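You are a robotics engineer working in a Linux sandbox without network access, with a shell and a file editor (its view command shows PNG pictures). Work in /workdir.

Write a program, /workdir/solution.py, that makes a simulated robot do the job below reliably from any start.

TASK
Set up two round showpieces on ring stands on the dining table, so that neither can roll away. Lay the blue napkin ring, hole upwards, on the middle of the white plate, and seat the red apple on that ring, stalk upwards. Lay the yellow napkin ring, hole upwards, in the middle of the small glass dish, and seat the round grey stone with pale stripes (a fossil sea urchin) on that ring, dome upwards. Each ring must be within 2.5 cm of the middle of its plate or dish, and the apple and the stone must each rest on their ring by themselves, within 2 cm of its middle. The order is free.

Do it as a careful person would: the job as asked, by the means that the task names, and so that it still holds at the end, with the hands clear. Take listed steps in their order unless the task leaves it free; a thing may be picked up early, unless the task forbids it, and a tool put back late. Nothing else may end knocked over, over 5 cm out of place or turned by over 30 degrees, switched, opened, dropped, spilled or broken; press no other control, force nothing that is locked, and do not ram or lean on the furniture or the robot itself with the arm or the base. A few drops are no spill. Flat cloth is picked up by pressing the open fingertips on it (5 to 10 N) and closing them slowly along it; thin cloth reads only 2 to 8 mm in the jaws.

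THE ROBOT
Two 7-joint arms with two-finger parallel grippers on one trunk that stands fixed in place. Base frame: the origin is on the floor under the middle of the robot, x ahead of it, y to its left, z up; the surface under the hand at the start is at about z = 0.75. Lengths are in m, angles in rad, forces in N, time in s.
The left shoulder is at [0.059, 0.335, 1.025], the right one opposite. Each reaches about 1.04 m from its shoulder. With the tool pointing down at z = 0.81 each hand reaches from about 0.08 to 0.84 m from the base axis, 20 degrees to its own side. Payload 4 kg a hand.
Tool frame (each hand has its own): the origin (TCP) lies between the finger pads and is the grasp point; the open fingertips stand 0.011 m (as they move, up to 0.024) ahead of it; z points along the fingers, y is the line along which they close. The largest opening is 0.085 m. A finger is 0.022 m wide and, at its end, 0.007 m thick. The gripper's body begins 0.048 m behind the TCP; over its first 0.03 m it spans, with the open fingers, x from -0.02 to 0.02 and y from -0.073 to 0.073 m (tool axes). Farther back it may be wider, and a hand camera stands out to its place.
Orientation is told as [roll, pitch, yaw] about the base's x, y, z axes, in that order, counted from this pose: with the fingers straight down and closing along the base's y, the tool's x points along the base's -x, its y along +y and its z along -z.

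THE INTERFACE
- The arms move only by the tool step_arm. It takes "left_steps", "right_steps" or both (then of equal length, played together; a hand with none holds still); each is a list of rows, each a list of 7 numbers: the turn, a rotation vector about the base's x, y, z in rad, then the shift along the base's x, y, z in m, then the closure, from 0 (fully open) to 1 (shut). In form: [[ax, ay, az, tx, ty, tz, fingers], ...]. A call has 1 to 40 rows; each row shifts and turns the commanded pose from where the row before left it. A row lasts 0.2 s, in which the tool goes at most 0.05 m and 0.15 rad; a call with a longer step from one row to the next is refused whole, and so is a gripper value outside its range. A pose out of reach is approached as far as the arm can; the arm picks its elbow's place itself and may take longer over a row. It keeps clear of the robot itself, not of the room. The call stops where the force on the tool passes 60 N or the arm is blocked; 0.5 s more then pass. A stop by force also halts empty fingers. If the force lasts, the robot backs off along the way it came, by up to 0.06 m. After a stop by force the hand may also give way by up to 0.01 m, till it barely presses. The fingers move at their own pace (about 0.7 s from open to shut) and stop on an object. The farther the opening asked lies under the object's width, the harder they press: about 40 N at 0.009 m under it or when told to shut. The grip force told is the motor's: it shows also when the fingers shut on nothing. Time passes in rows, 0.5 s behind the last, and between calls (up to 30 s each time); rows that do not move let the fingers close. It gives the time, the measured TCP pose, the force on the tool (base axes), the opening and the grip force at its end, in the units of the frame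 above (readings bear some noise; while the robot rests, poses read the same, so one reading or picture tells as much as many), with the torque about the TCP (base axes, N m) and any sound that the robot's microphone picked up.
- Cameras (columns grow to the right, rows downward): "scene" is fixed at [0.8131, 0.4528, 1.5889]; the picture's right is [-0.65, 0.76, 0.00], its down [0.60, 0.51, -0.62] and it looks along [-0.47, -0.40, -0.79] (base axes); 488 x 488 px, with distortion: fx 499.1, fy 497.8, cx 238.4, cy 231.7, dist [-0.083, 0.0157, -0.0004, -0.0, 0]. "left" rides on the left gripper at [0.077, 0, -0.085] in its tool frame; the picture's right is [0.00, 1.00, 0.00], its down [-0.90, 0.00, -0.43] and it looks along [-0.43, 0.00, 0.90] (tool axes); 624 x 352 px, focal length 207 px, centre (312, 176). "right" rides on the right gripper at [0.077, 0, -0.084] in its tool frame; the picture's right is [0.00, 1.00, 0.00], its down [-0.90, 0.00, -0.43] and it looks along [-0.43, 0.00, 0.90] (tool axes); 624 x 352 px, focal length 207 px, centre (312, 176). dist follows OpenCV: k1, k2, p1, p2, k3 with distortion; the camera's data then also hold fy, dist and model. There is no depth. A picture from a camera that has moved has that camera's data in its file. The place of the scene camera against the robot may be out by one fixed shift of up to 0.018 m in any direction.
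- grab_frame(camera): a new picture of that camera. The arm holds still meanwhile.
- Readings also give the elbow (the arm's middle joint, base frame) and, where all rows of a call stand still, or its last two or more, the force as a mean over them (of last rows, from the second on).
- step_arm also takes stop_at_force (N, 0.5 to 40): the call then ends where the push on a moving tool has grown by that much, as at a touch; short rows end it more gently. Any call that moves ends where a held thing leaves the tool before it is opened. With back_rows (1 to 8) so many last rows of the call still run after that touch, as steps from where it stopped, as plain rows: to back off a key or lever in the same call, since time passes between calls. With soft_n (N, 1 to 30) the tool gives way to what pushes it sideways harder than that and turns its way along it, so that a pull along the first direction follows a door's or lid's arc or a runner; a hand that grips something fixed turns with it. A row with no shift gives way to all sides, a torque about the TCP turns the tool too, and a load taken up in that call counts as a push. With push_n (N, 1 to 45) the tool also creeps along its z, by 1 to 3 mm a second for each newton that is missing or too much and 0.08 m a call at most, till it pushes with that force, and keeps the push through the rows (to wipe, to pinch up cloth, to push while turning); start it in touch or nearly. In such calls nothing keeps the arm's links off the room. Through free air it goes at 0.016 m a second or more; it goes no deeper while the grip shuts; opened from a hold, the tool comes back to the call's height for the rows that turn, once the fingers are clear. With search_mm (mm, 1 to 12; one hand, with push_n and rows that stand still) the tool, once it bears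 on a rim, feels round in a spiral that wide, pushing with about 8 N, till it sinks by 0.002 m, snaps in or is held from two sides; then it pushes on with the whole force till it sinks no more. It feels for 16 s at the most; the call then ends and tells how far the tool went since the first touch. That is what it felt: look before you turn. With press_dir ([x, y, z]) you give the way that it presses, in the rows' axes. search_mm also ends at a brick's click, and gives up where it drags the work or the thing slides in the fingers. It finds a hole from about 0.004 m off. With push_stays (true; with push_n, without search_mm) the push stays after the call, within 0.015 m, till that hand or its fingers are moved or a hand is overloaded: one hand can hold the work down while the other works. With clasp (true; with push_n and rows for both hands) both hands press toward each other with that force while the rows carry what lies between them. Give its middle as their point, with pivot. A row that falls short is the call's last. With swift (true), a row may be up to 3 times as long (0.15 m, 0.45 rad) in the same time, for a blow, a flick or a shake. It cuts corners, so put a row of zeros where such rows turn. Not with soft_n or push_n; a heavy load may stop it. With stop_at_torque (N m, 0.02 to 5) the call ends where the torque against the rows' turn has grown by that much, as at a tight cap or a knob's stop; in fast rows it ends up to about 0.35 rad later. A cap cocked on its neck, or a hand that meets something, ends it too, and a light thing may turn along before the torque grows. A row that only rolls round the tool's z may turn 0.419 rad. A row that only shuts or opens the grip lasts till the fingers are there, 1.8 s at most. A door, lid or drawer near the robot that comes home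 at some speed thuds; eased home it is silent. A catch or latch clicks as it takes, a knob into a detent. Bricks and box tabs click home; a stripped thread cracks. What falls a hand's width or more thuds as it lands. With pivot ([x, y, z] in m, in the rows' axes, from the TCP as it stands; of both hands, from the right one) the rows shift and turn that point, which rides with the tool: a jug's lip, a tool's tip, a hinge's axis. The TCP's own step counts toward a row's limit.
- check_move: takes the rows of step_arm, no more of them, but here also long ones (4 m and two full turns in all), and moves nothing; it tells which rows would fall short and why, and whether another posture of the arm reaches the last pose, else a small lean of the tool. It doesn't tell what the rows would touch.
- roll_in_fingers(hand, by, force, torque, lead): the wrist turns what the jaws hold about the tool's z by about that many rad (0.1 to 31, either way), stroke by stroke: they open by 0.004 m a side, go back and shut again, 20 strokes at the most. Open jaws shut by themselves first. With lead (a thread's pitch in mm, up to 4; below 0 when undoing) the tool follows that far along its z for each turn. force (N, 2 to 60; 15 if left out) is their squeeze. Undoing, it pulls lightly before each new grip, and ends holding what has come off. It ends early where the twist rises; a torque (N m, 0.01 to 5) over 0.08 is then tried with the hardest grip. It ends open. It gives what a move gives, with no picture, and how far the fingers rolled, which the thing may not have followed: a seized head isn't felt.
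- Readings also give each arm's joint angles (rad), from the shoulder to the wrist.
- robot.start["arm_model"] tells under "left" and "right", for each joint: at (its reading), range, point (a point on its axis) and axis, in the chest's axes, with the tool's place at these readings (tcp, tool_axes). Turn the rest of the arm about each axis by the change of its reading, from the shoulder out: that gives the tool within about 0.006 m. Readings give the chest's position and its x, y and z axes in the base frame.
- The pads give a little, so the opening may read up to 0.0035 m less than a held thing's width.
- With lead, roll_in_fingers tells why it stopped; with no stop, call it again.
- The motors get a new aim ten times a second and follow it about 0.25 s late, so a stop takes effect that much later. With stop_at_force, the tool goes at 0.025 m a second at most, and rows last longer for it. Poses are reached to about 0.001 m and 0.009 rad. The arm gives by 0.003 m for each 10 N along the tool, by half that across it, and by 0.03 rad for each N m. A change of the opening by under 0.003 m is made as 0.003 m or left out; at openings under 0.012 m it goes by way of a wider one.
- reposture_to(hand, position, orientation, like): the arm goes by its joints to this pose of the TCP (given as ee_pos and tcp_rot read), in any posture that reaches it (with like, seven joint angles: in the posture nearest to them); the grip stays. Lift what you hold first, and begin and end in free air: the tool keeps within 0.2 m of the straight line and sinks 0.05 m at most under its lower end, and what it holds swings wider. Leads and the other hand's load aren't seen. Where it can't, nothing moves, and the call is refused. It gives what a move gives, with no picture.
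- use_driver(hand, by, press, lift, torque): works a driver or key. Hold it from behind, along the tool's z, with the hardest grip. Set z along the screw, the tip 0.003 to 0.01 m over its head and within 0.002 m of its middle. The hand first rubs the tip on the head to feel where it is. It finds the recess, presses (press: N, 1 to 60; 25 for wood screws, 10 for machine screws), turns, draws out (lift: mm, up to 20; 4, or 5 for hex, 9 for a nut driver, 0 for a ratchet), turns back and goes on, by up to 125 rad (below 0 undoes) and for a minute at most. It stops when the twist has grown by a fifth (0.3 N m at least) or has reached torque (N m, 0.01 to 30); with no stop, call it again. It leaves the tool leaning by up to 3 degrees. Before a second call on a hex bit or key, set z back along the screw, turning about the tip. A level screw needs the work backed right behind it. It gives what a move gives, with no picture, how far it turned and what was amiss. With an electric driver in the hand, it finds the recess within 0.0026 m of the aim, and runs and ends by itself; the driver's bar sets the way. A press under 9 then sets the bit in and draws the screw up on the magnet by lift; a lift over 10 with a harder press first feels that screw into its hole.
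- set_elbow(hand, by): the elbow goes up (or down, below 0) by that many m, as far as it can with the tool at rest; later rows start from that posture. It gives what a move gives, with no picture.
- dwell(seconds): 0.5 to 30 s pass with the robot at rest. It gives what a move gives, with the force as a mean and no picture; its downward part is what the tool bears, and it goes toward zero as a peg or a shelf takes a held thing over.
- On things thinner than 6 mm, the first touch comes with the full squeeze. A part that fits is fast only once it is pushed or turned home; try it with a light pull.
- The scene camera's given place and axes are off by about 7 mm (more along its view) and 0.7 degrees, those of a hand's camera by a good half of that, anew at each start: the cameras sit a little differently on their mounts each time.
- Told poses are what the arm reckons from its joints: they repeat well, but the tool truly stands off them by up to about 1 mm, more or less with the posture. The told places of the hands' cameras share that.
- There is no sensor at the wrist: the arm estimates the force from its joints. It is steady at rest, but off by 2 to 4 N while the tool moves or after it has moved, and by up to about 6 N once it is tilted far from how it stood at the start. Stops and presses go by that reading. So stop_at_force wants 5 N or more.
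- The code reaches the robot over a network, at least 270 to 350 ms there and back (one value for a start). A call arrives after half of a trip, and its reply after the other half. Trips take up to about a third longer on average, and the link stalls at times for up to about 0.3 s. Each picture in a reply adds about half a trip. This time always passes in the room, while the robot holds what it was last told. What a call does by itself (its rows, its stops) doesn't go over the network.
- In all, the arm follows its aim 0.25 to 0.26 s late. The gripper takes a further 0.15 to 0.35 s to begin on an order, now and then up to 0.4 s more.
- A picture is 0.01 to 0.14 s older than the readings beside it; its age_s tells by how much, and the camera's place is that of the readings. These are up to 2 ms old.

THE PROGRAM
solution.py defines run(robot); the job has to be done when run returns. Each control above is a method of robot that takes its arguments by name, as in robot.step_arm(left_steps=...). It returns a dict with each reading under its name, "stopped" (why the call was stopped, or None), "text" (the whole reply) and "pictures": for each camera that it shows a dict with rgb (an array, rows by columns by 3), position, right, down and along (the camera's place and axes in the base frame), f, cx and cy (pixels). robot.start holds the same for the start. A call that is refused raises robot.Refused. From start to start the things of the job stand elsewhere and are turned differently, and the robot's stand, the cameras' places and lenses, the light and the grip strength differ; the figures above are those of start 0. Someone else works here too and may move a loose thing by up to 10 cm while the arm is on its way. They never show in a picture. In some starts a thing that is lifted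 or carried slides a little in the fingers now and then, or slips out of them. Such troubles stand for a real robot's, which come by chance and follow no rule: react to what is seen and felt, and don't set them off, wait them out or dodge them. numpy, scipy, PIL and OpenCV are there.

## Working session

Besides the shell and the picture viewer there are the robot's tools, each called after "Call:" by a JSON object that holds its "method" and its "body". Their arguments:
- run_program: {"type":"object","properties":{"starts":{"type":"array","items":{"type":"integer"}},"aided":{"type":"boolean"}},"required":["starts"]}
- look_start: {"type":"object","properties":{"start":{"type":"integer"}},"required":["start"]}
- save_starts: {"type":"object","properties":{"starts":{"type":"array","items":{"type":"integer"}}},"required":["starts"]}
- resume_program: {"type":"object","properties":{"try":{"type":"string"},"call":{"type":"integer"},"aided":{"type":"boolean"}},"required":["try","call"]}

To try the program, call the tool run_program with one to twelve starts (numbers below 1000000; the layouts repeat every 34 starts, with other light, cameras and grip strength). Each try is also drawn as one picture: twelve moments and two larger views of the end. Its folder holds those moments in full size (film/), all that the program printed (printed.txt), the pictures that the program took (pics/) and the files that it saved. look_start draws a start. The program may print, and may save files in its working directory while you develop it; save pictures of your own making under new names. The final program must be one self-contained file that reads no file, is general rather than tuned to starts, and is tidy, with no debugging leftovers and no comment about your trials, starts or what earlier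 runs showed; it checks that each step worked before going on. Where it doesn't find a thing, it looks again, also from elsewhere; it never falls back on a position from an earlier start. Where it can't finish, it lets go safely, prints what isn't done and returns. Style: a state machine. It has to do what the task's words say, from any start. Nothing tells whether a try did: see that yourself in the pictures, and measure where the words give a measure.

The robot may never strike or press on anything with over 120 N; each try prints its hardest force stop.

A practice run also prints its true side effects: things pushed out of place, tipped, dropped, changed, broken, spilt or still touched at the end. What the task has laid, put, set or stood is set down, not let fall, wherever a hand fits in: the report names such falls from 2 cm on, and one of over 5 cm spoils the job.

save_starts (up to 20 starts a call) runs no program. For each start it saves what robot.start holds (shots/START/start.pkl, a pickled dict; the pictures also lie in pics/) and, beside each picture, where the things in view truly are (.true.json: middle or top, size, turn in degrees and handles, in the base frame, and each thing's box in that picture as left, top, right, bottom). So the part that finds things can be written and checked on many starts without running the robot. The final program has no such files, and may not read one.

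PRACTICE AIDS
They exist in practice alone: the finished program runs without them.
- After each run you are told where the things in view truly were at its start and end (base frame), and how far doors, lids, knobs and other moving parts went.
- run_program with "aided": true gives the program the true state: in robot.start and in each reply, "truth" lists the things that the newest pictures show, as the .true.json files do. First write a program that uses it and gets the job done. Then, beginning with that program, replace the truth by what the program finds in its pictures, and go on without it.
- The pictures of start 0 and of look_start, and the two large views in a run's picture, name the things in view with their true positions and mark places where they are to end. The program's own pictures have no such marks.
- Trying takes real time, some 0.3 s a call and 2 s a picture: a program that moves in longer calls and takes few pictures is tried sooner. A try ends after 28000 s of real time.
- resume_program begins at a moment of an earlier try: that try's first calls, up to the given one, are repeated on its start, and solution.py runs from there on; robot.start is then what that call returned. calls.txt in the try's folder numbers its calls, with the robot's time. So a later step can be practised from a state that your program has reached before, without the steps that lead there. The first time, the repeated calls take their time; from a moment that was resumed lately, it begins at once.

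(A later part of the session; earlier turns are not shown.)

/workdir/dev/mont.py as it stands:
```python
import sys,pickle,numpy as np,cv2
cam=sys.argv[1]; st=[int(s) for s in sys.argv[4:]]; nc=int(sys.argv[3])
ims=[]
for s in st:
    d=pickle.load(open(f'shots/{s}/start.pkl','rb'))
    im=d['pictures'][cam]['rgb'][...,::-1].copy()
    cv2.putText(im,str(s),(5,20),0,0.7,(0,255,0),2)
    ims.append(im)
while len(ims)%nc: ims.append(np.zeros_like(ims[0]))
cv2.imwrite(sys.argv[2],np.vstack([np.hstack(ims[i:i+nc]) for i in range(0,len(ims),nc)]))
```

View /workdir/dev/m1.png

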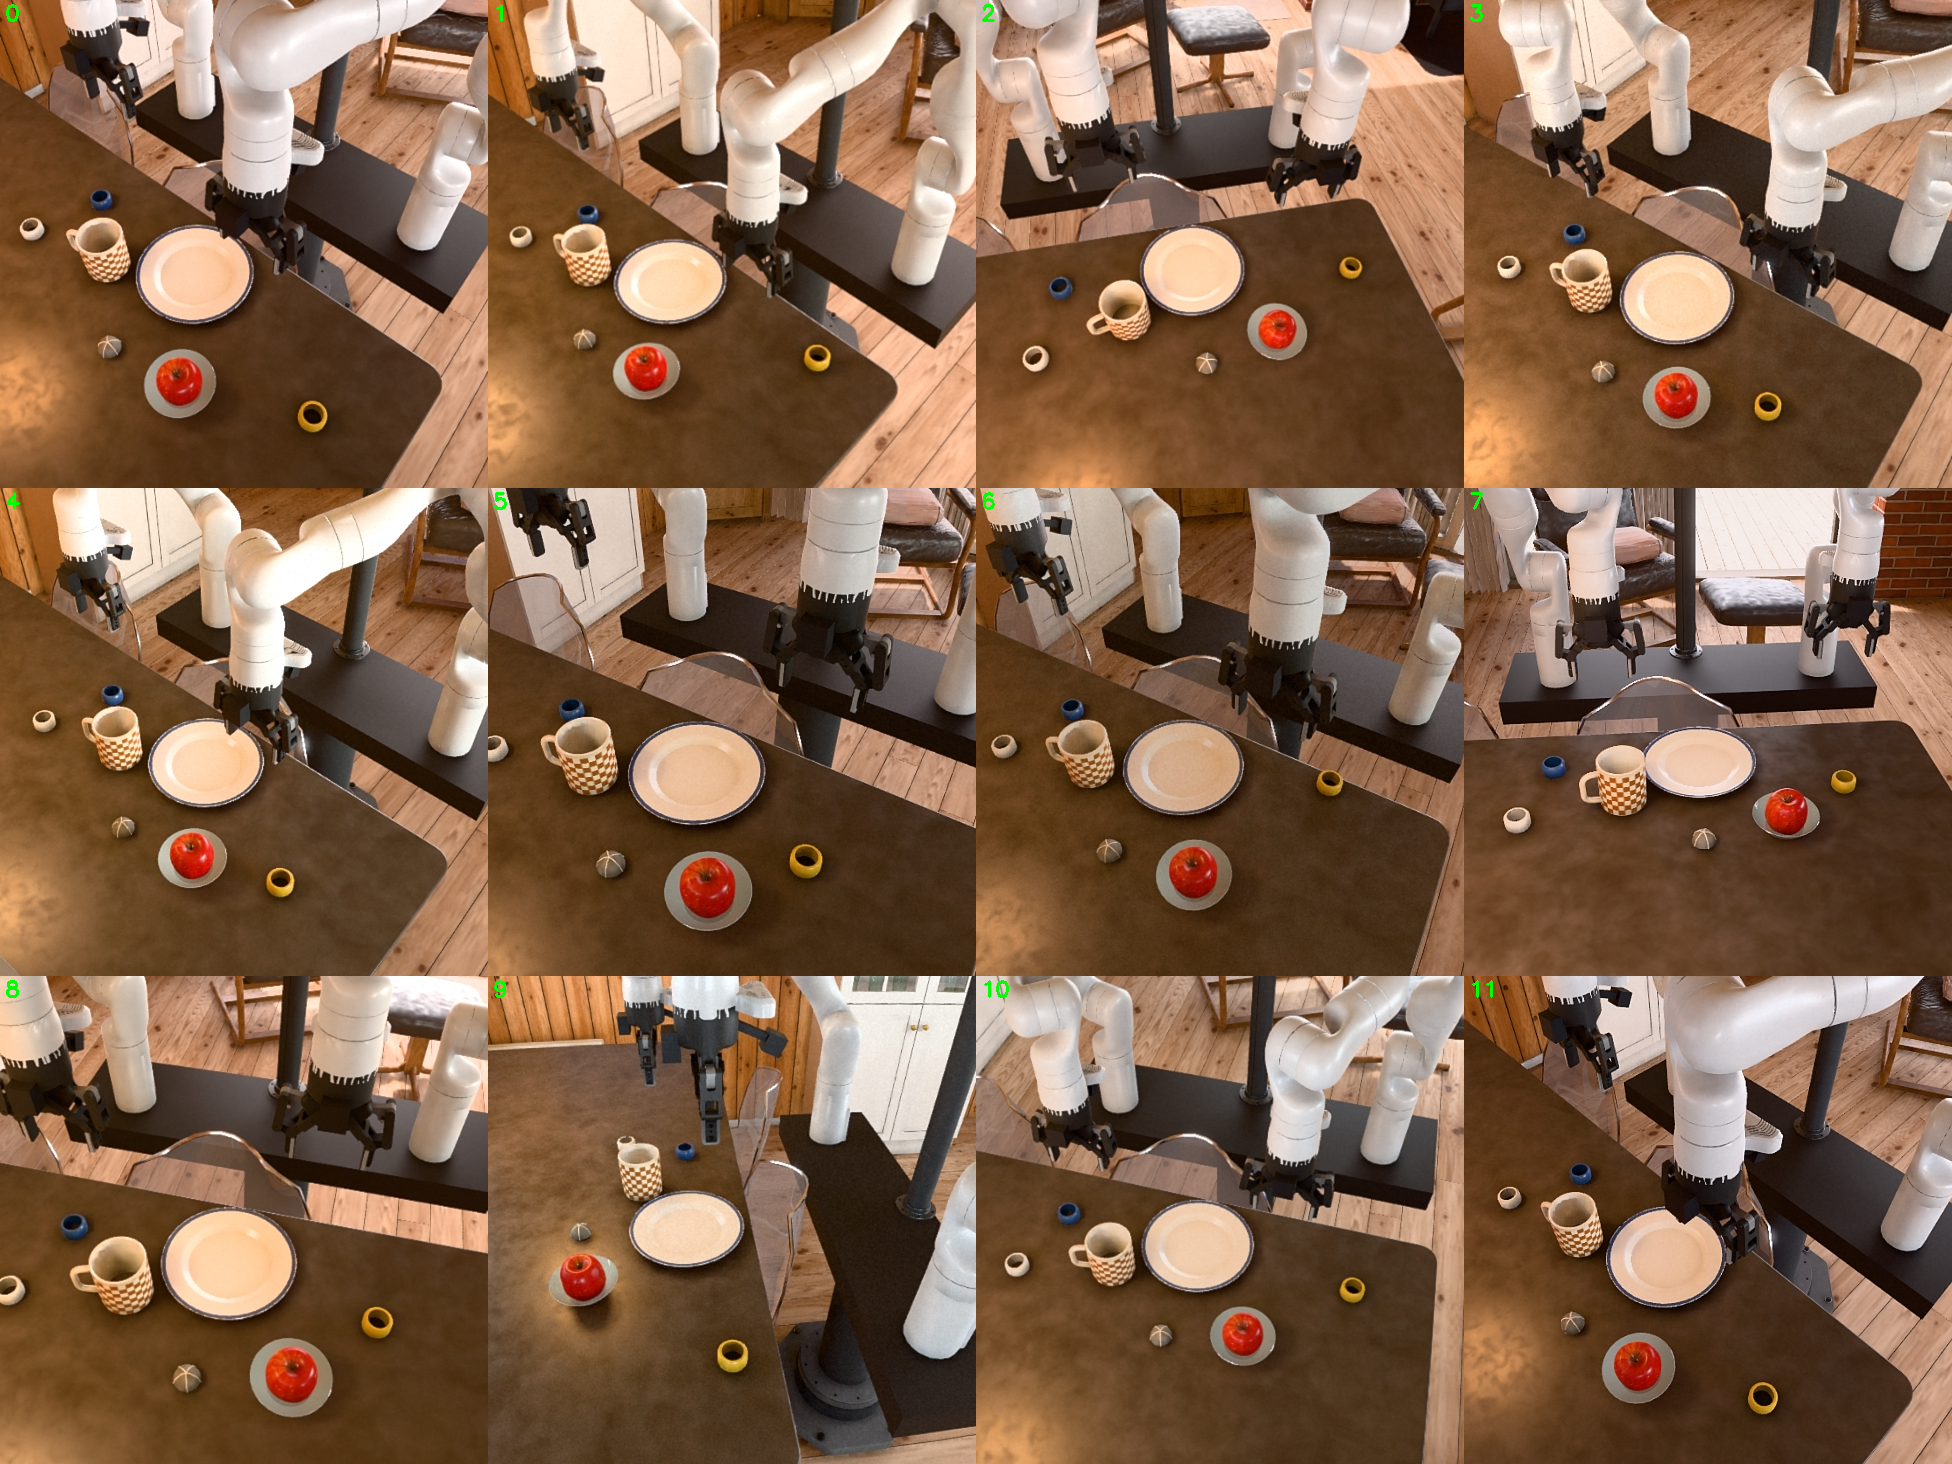

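View /workdir/dev/m2.png

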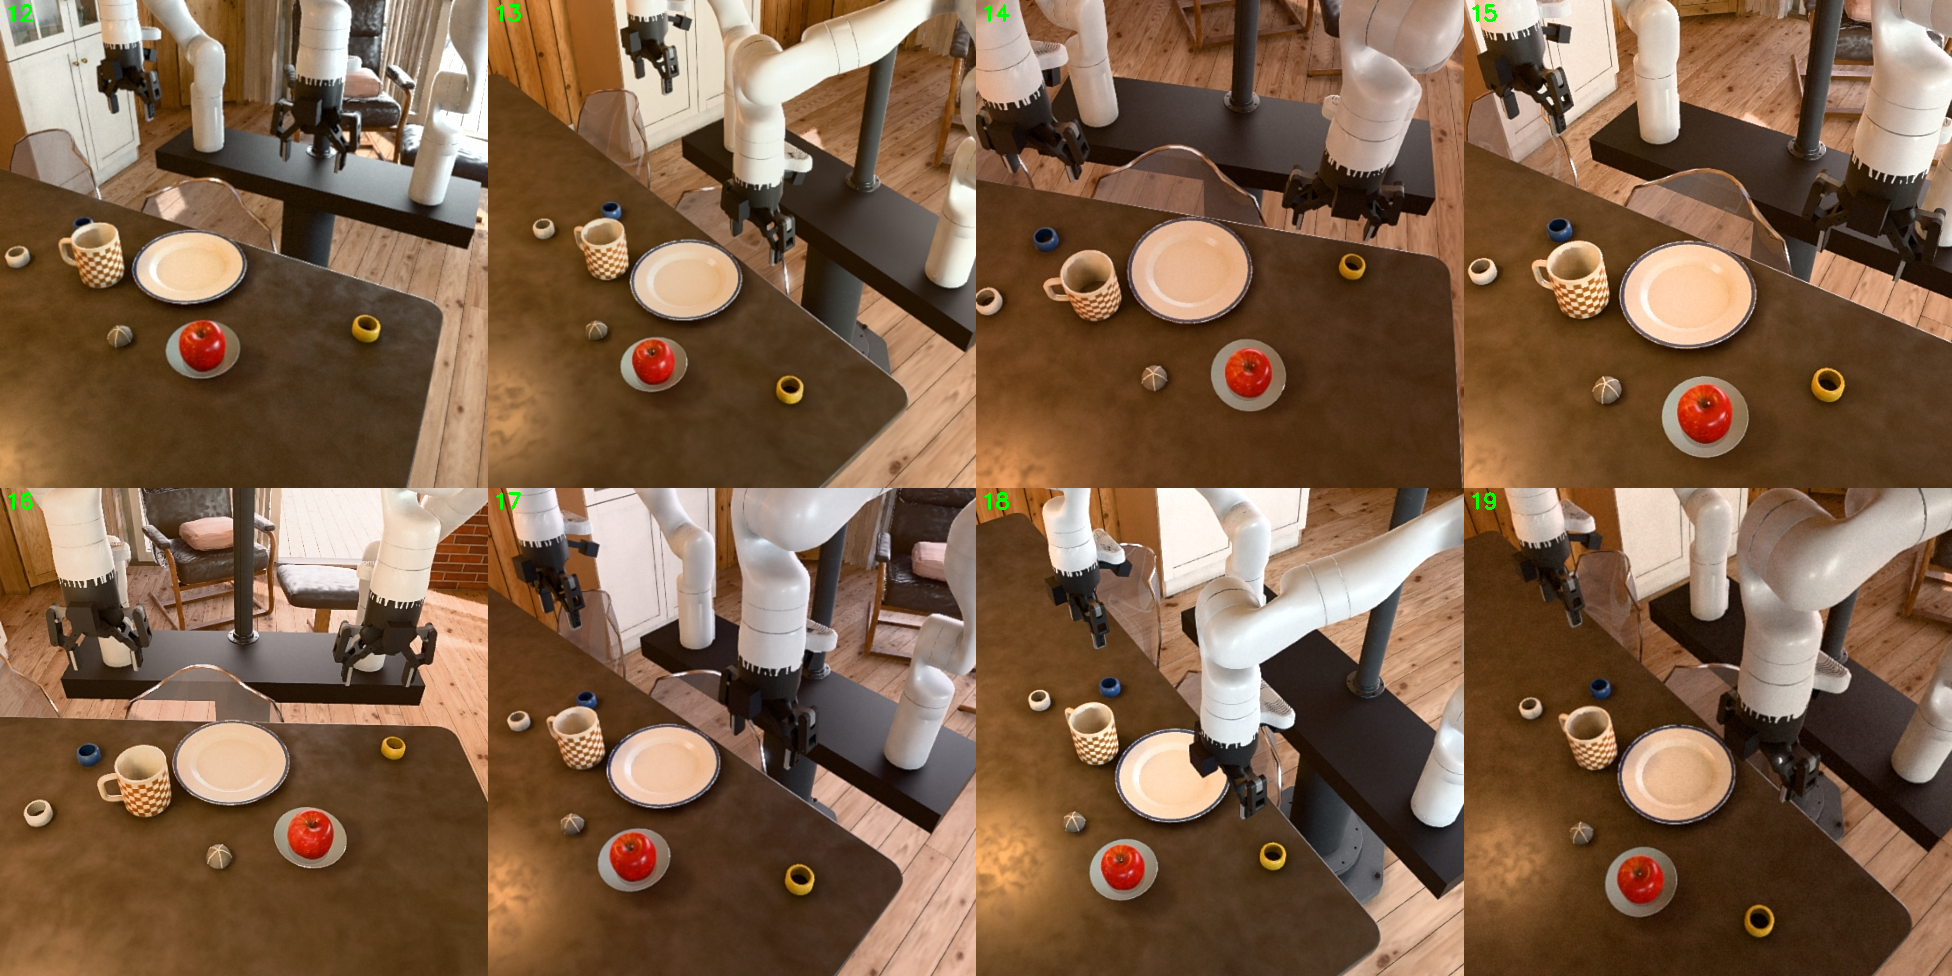

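```bash
cd /workdir; python3 dev/mont.py left dev/m1.png 3 0 1 2 3 4 5 6 7 8 9 12 13; python3 dev/mont.py right dev/m2.png 3 0 1 2 3 4 5 6 7 8 9 12 13
python3 - <<'E'
import json,pickle,cv2,numpy as np
rows=[]
for s in [5,15,16,12]:
    d=pickle.load(open(f'/workdir/shots/{s}/start.pkl','rb'))
    im=d['pictures']['scene']['rgb'][...,::-1]
    r=[]
    for t in json.load(open(f'/workdir/shots/{s}/pics/000_scene.true.json'))['things']:
        if 'box' in t and t['name'] in('napkin ring','fossil sea urchin','glass dish'):
            b=t['box']; cx,cy=(b[0]+b[2])/2,(b[1]+b[3])/2; w=max(b[2]-b[0],b[3]-b[1])*0.7
            r.append(cv2.resize(cv2.getRectSubPix(im,(int(2*w),int(2*w)),(cx,cy)),(320,320),interpolation=cv2.INTER_CUBIC))
    while len(r)<5: r.append(np.zeros((320,320,3),np.uint8))
    rows.append(np.hstack(r))
cv2.imwrite('/workdir/dev/m3.png',np.vstack(rows))
E
```

```text
(no output)
```

View /workdir/dev/m1.png

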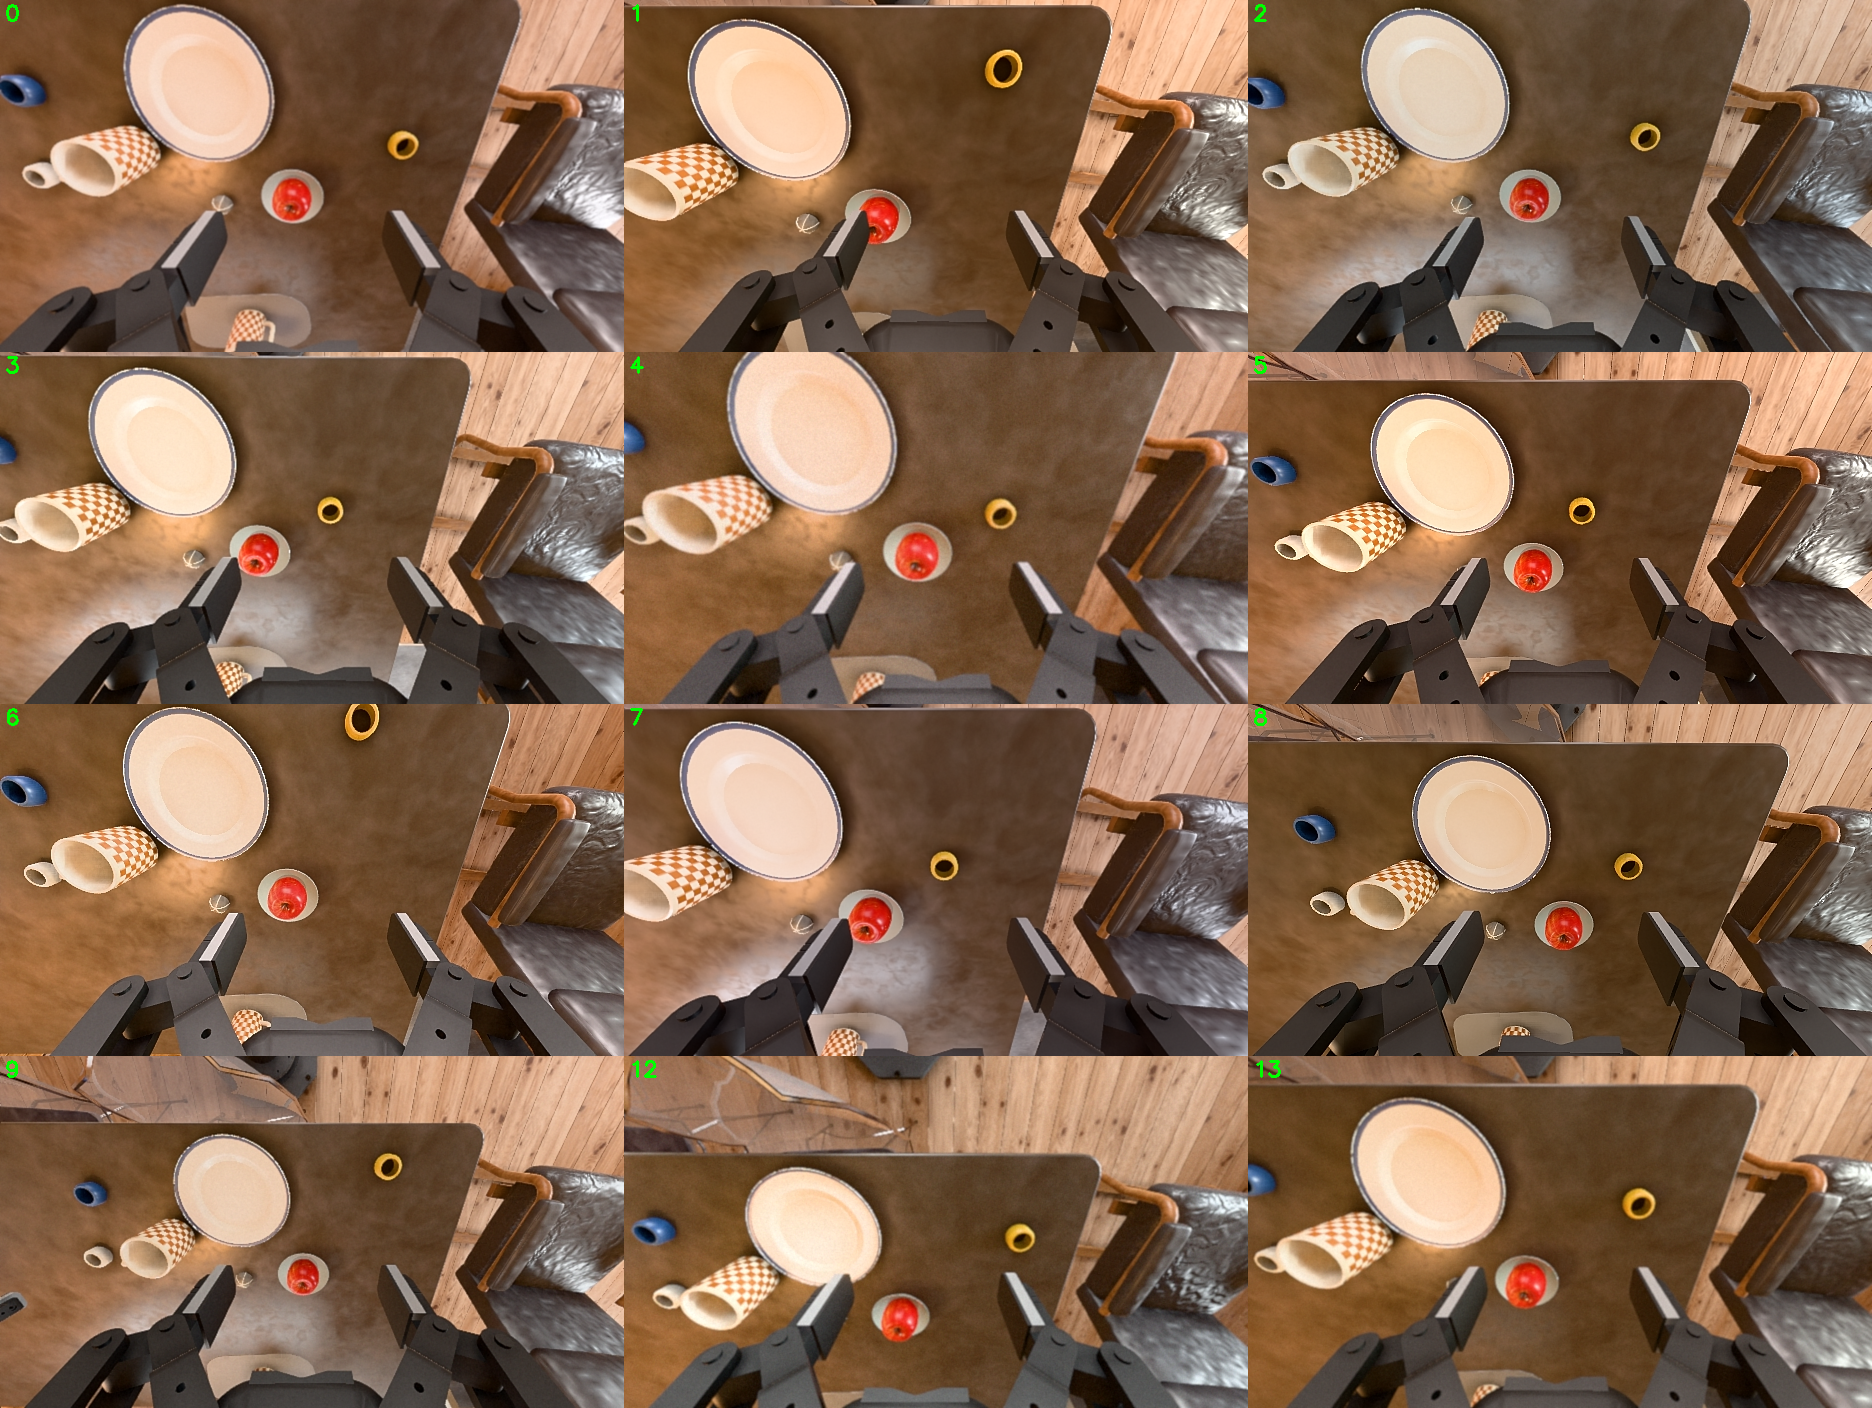

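View /workdir/dev/m2.png

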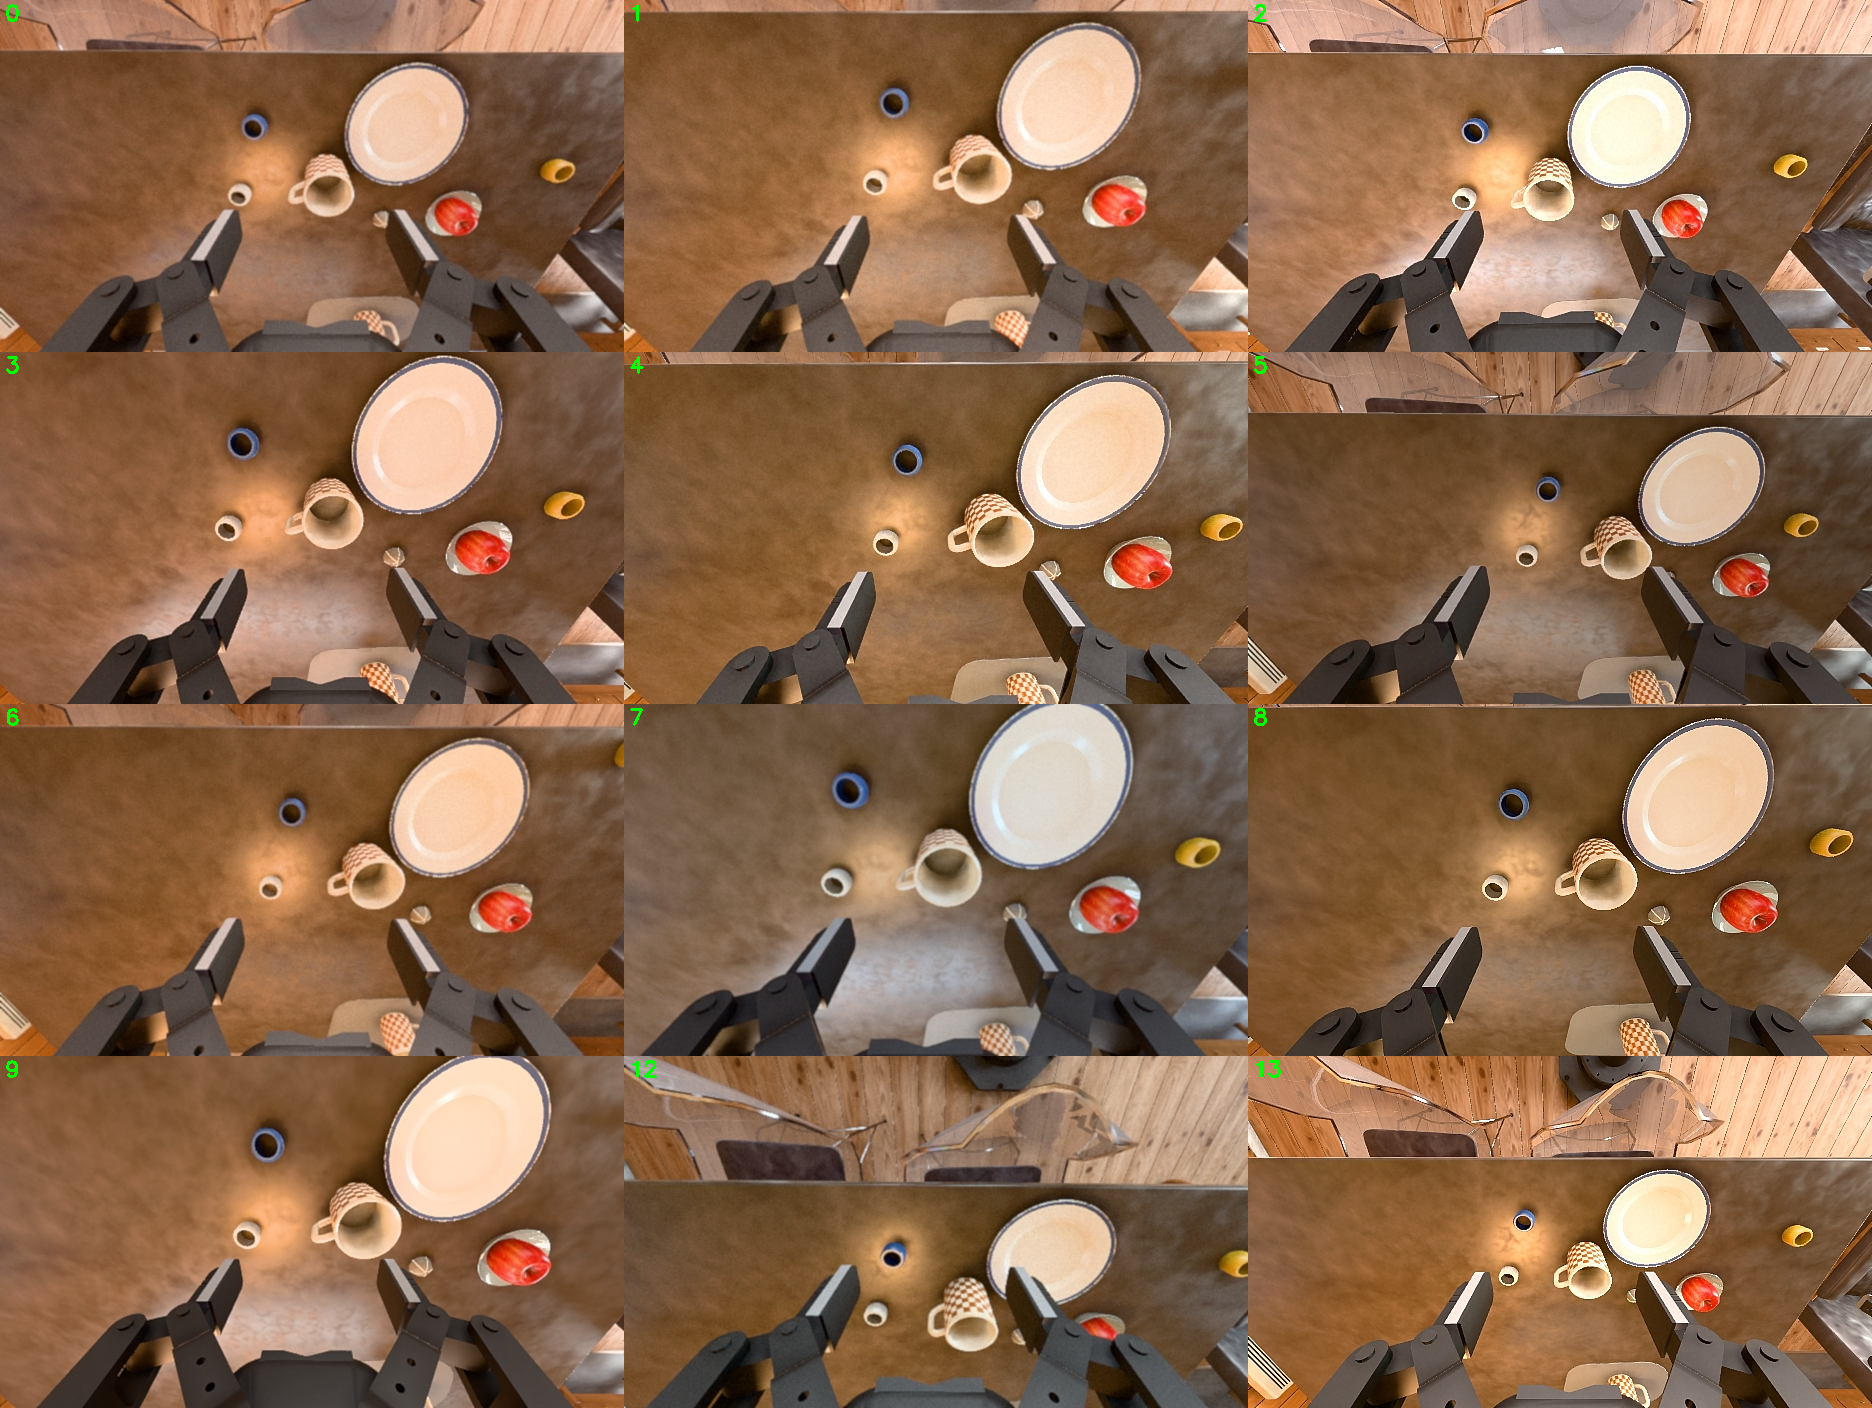

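View /workdir/dev/m3.png

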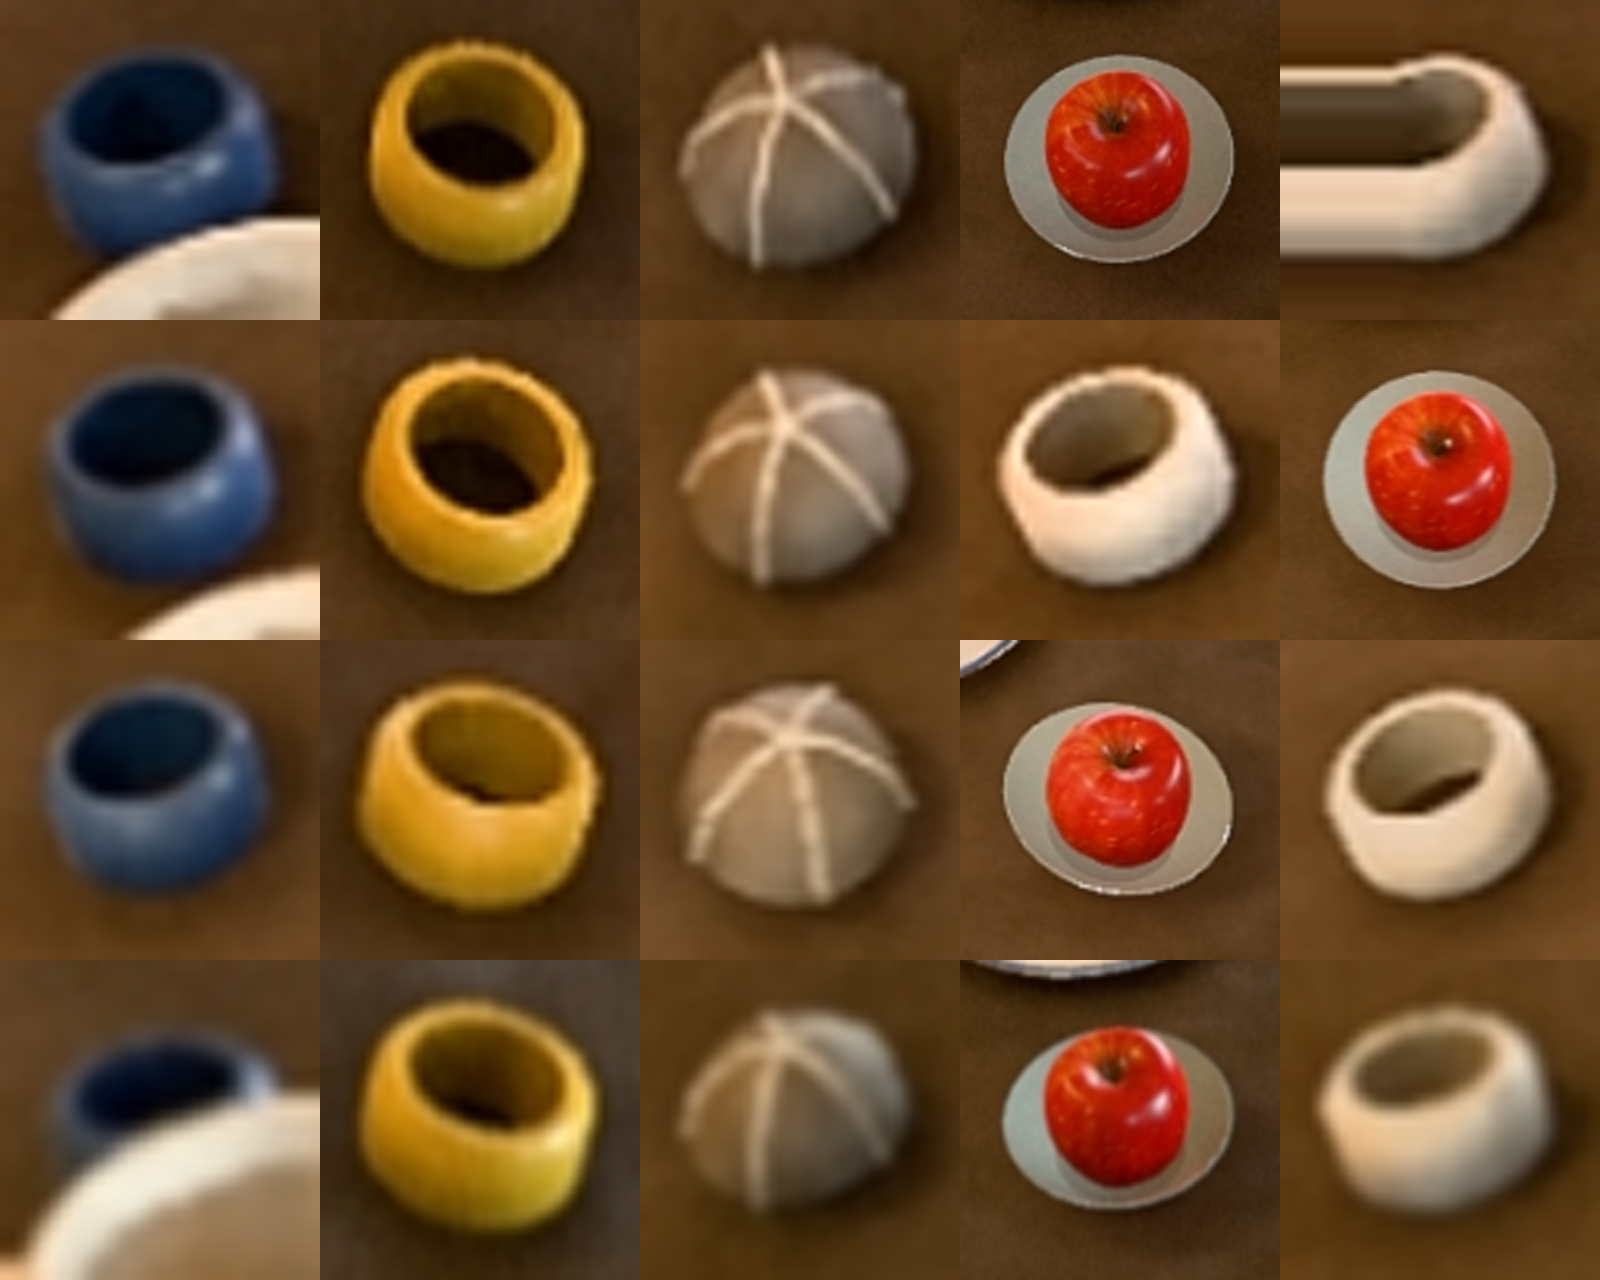

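```bash
cd /workdir; cat > solution.py <<'E'
import numpy as np, pickle
from scipy.spatial.transform import Rotation as Rot
R0=np.diag([-1.,1,-1])
def run(robot):
    S={'r':robot.start}
    clos={'left':0.,'right':0.}
    def show(tag,h):
        r=S['r']; print(tag,r['time_s'],r[h+'_ee_pos'],r[h+'_tcp_rot'],'F',r[h+'_contact_force'],'w',r[h+'_gripper_width'],r[h+'_gripper_force'],r['stopped'],list(r['pictures']))
    def go(h,p,rpy=(0,0,0),c=None,step=0.03,**kw):
        r=S['r']; d=np.array(p)-r[h+'_ee_pos']
        rv=(Rot.from_euler('xyz',rpy)*Rot.from_euler('xyz',r[h+'_tcp_rot']).inv()).as_rotvec()
        n=int(max(1,np.ceil(np.linalg.norm(d)/step),np.ceil(np.linalg.norm(rv)/0.12)))
        if c is not None: clos[h]=c
        S['r']=robot.step_arm(**{h+'_steps':[[*map(float,rv/n),*map(float,d/n),clos[h]]]*n},**kw); show('go %s'%(np.round(p,4),),h)
    def grip(h,c):
        clos[h]=c
        S['r']=robot.step_arm(**{h+'_steps':[[0,0,0,0,0,0,c]]}); show('grip %.2f'%c,h)
    print(robot.start.keys()); print([a for a in dir(robot) if not a.startswith('_')])
    go('right',[0.45,-0.42,0.85]); print(S['r']['text']); print(S['r'].keys()); print(S['r'].get('truth'))
    r=robot.grab_frame(camera='right'); print(r['text']); print(r.keys()); print(r.get('truth'))
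    for c in [0,0.1,0.3,0.45,0.5,0.8,1.0]:
        grip('right',c)
        go('right',[0.45,-0.42,0.78])
        go('right',[0.45,-0.42,0.745],step=0.003,stop_at_force=6)
        if c==0: print(S['r']['text'])
        S['r']=robot.dwell(seconds=0.5); show('dwell','right')
        S['r']=robot.step_arm(right_steps=[[0,0,0,0,0,0.01,c]]); show('up 0.01','right')
        go('right',[0.45,-0.42,0.80])
    grip('right',0)
    for h,p in [('left',[0.82,-0.07,0.775]),('left',[0.79,0.08,0.95]),('left',[0.87,0.0,0.95]),('left',[0.92,-0.07,0.775]),('right',[0.82,-0.07,0.775]),('right',[0.79,0.08,0.8]),('right',[0.79,0.18,0.9]),('left',[0.45,-0.3,0.78]),('left',[0.6,-0.35,0.78]),('right',[0.5,0.35,0.78])]:
        d=np.array(p)-S['r'][h+'_ee_pos']
        r=robot.check_move(**{h+'_steps':[[0,0,0,*map(float,d),0]]}); print(h,p,r['text']); 
    print(r)
E
```

```text
(no output)
```

Call:
{"method": "run_program", "body": {"starts": [0], "aided": true}}

```text
start 0: the program ran to its end; ended at 67 s after 55 calls; force stops 0; side effects: none; picture: runs/002_start0/film.png
truly, at the start (base frame, m): napkin ring middle [0.45, -0.25, 0.763], turned 90.0 degrees; table plate top [0.455, 0.04, 0.755], turned 90.0 degrees; apple middle [0.64, 0.18, 0.787], turned 90.0 degrees; napkin ring middle [0.539, 0.381, 0.763], turned -102.0 degrees; table dish top [0.64, 0.18, 0.754], turned 90.0 degrees; fossil sea urchin middle [0.67, 0.03, 0.763], turned 90.0 degrees; chequered mug middle [0.556, -0.127, 0.8], turned -70.0 degrees; glass dish middle [0.64, 0.18, 0.766], turned 90.0 degrees; dinner plate middle [0.455, 0.04, 0.761], turned 90.0 degrees; napkin ring middle [0.6, -0.3, 0.763], turned 90.0 degrees
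truly, at the end (base frame, m): napkin ring middle [0.45, -0.25, 0.763], turned 90.0 degrees; table plate top [0.455, 0.04, 0.755], turned 90.0 degrees; apple middle [0.64, 0.18, 0.787], turned 90.0 degrees; napkin ring middle [0.539, 0.381, 0.763], turned -102.0 degrees; fossil sea urchin middle [0.67, 0.03, 0.763], turned 90.0 degrees; napkin ring middle [0.6, -0.3, 0.763], turned 90.0 degrees; glass dish middle [0.64, 0.18, 0.766], turned 90.0 degrees; chequered mug middle [0.556, -0.127, 0.8], turned -70.0 degrees; dinner plate middle [0.455, 0.04, 0.761], turned 90.0 degrees; dining chair middle [0.383, -0.619, 0.404], turned 87.0 degrees
 no clear posture reaches the last pose from here; it does with the tool turned by [-0.262, 0.0, 0.0] rad about the base axes)
left [0.6, -0.35, 0.78] left hand would fall short: row 1 (row 1: joint 4 at its end (1 is at the shoulder); short by 0.189 m and 0.0 rad; no clear posture reaches the last pose from here)
right [0.5, 0.35, 0.78] right hand would fall short: row 1 (row 1: the arm would meet the other arm; short by 0.252 m and 0.0 rad; no clear posture reaches the last pose from here; it does with the tool turned by [0.367, -0.367, 0.0] rad about the base axes)
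{'stopped': None, 'text': 'right hand would fall short: row 1 (row 1: the arm would meet the other arm; short by 0.252 m and 0.0 rad; no clear posture reaches the last pose from here; it does with the tool turned by [0.367, -0.367, 0.0] rad about the base axes)', 'right hand would fall short': 'row 1 (row 1: the arm would meet the other arm; short by 0.252 m and 0.0 rad; no clear posture reaches the last pose from here; it does with the tool turned by [0.367, -0.367, 0.0] rad about the base axes)', 'truth': [{'name': 'napkin ring', 'centre': [0.45, -0.25, 0.763], 'size': [0.046, 0.046, 0.026], 'yaw': 90.0, 'tilt': 0, 'foot_top_z': [0.75, 0.776]}, {'name': 'table plate', 'top': [0.455, 0.04, 0.755], 'size': [0.111, 0.111], 'yaw': 90.0}, {'name': 'apple', 'centre': [0.64, 0.18, 0.787], 'size': [0.075, 0.075, 0.065], 'yaw': 90.0, 'tilt': 0, 'foot_top_z': [0.754, 0.819]}, {'name': 'napkin ring', 'centre': [0.539, 0.381, 0.763], 'size': [0.046, 0.046, 0.026], 'yaw': -102.0, 'tilt': 0, 'foot_top_z': [0.75, 0.776]}, {'name': 'fossil sea urchin', 'centre': [0.67, 0.03, 0.763], 'size': [0.042, 0.042, 0.027], 'yaw': 90.0, 'tilt': 0, 'foot_top_z': [0.75, 0.777]}, {'name': 'napkin ring', 'centre': [0.6, -0.3, 0.763], 'size': [0.046, 0.046, 0.026], 'yaw': 90.0, 'tilt': 0, 'foot_top_z': [0.75, 0.776]}, {'name': 'glass dish', 'centre': [0.64, 0.18, 0.766], 'size': [0.12, 0.117, 0.032], 'yaw': 90.0, 'tilt': 0, 'foot_top_z': [0.75, 0.782]}, {'name': 'chequered mug', 'centre': [0.556, -0.127, 0.8], 'size': [0.125, 0.086, 0.1], 'yaw': -70.0, 'tilt': 0, 'foot_top_z': [0.75, 0.85], 'handles': [[0.575, -0.179, 0.807]]}, {'name': 'dinner plate', 'centre': [0.455, 0.04, 0.761], 'size': [0.23, 0.23, 0.022], 'yaw': 90.0, 'tilt': 0, 'foot_top_z': [0.75, 0.772]}, {'name': 'dining chair', 'centre':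 [0.383, -0.619, 0.404], 'size': [0.47, 0.483, 0.808], 'yaw': 87.0, 'tilt': 0, 'foot_top_z': [0.0, 0.808]}], 'pictures': {}}
```

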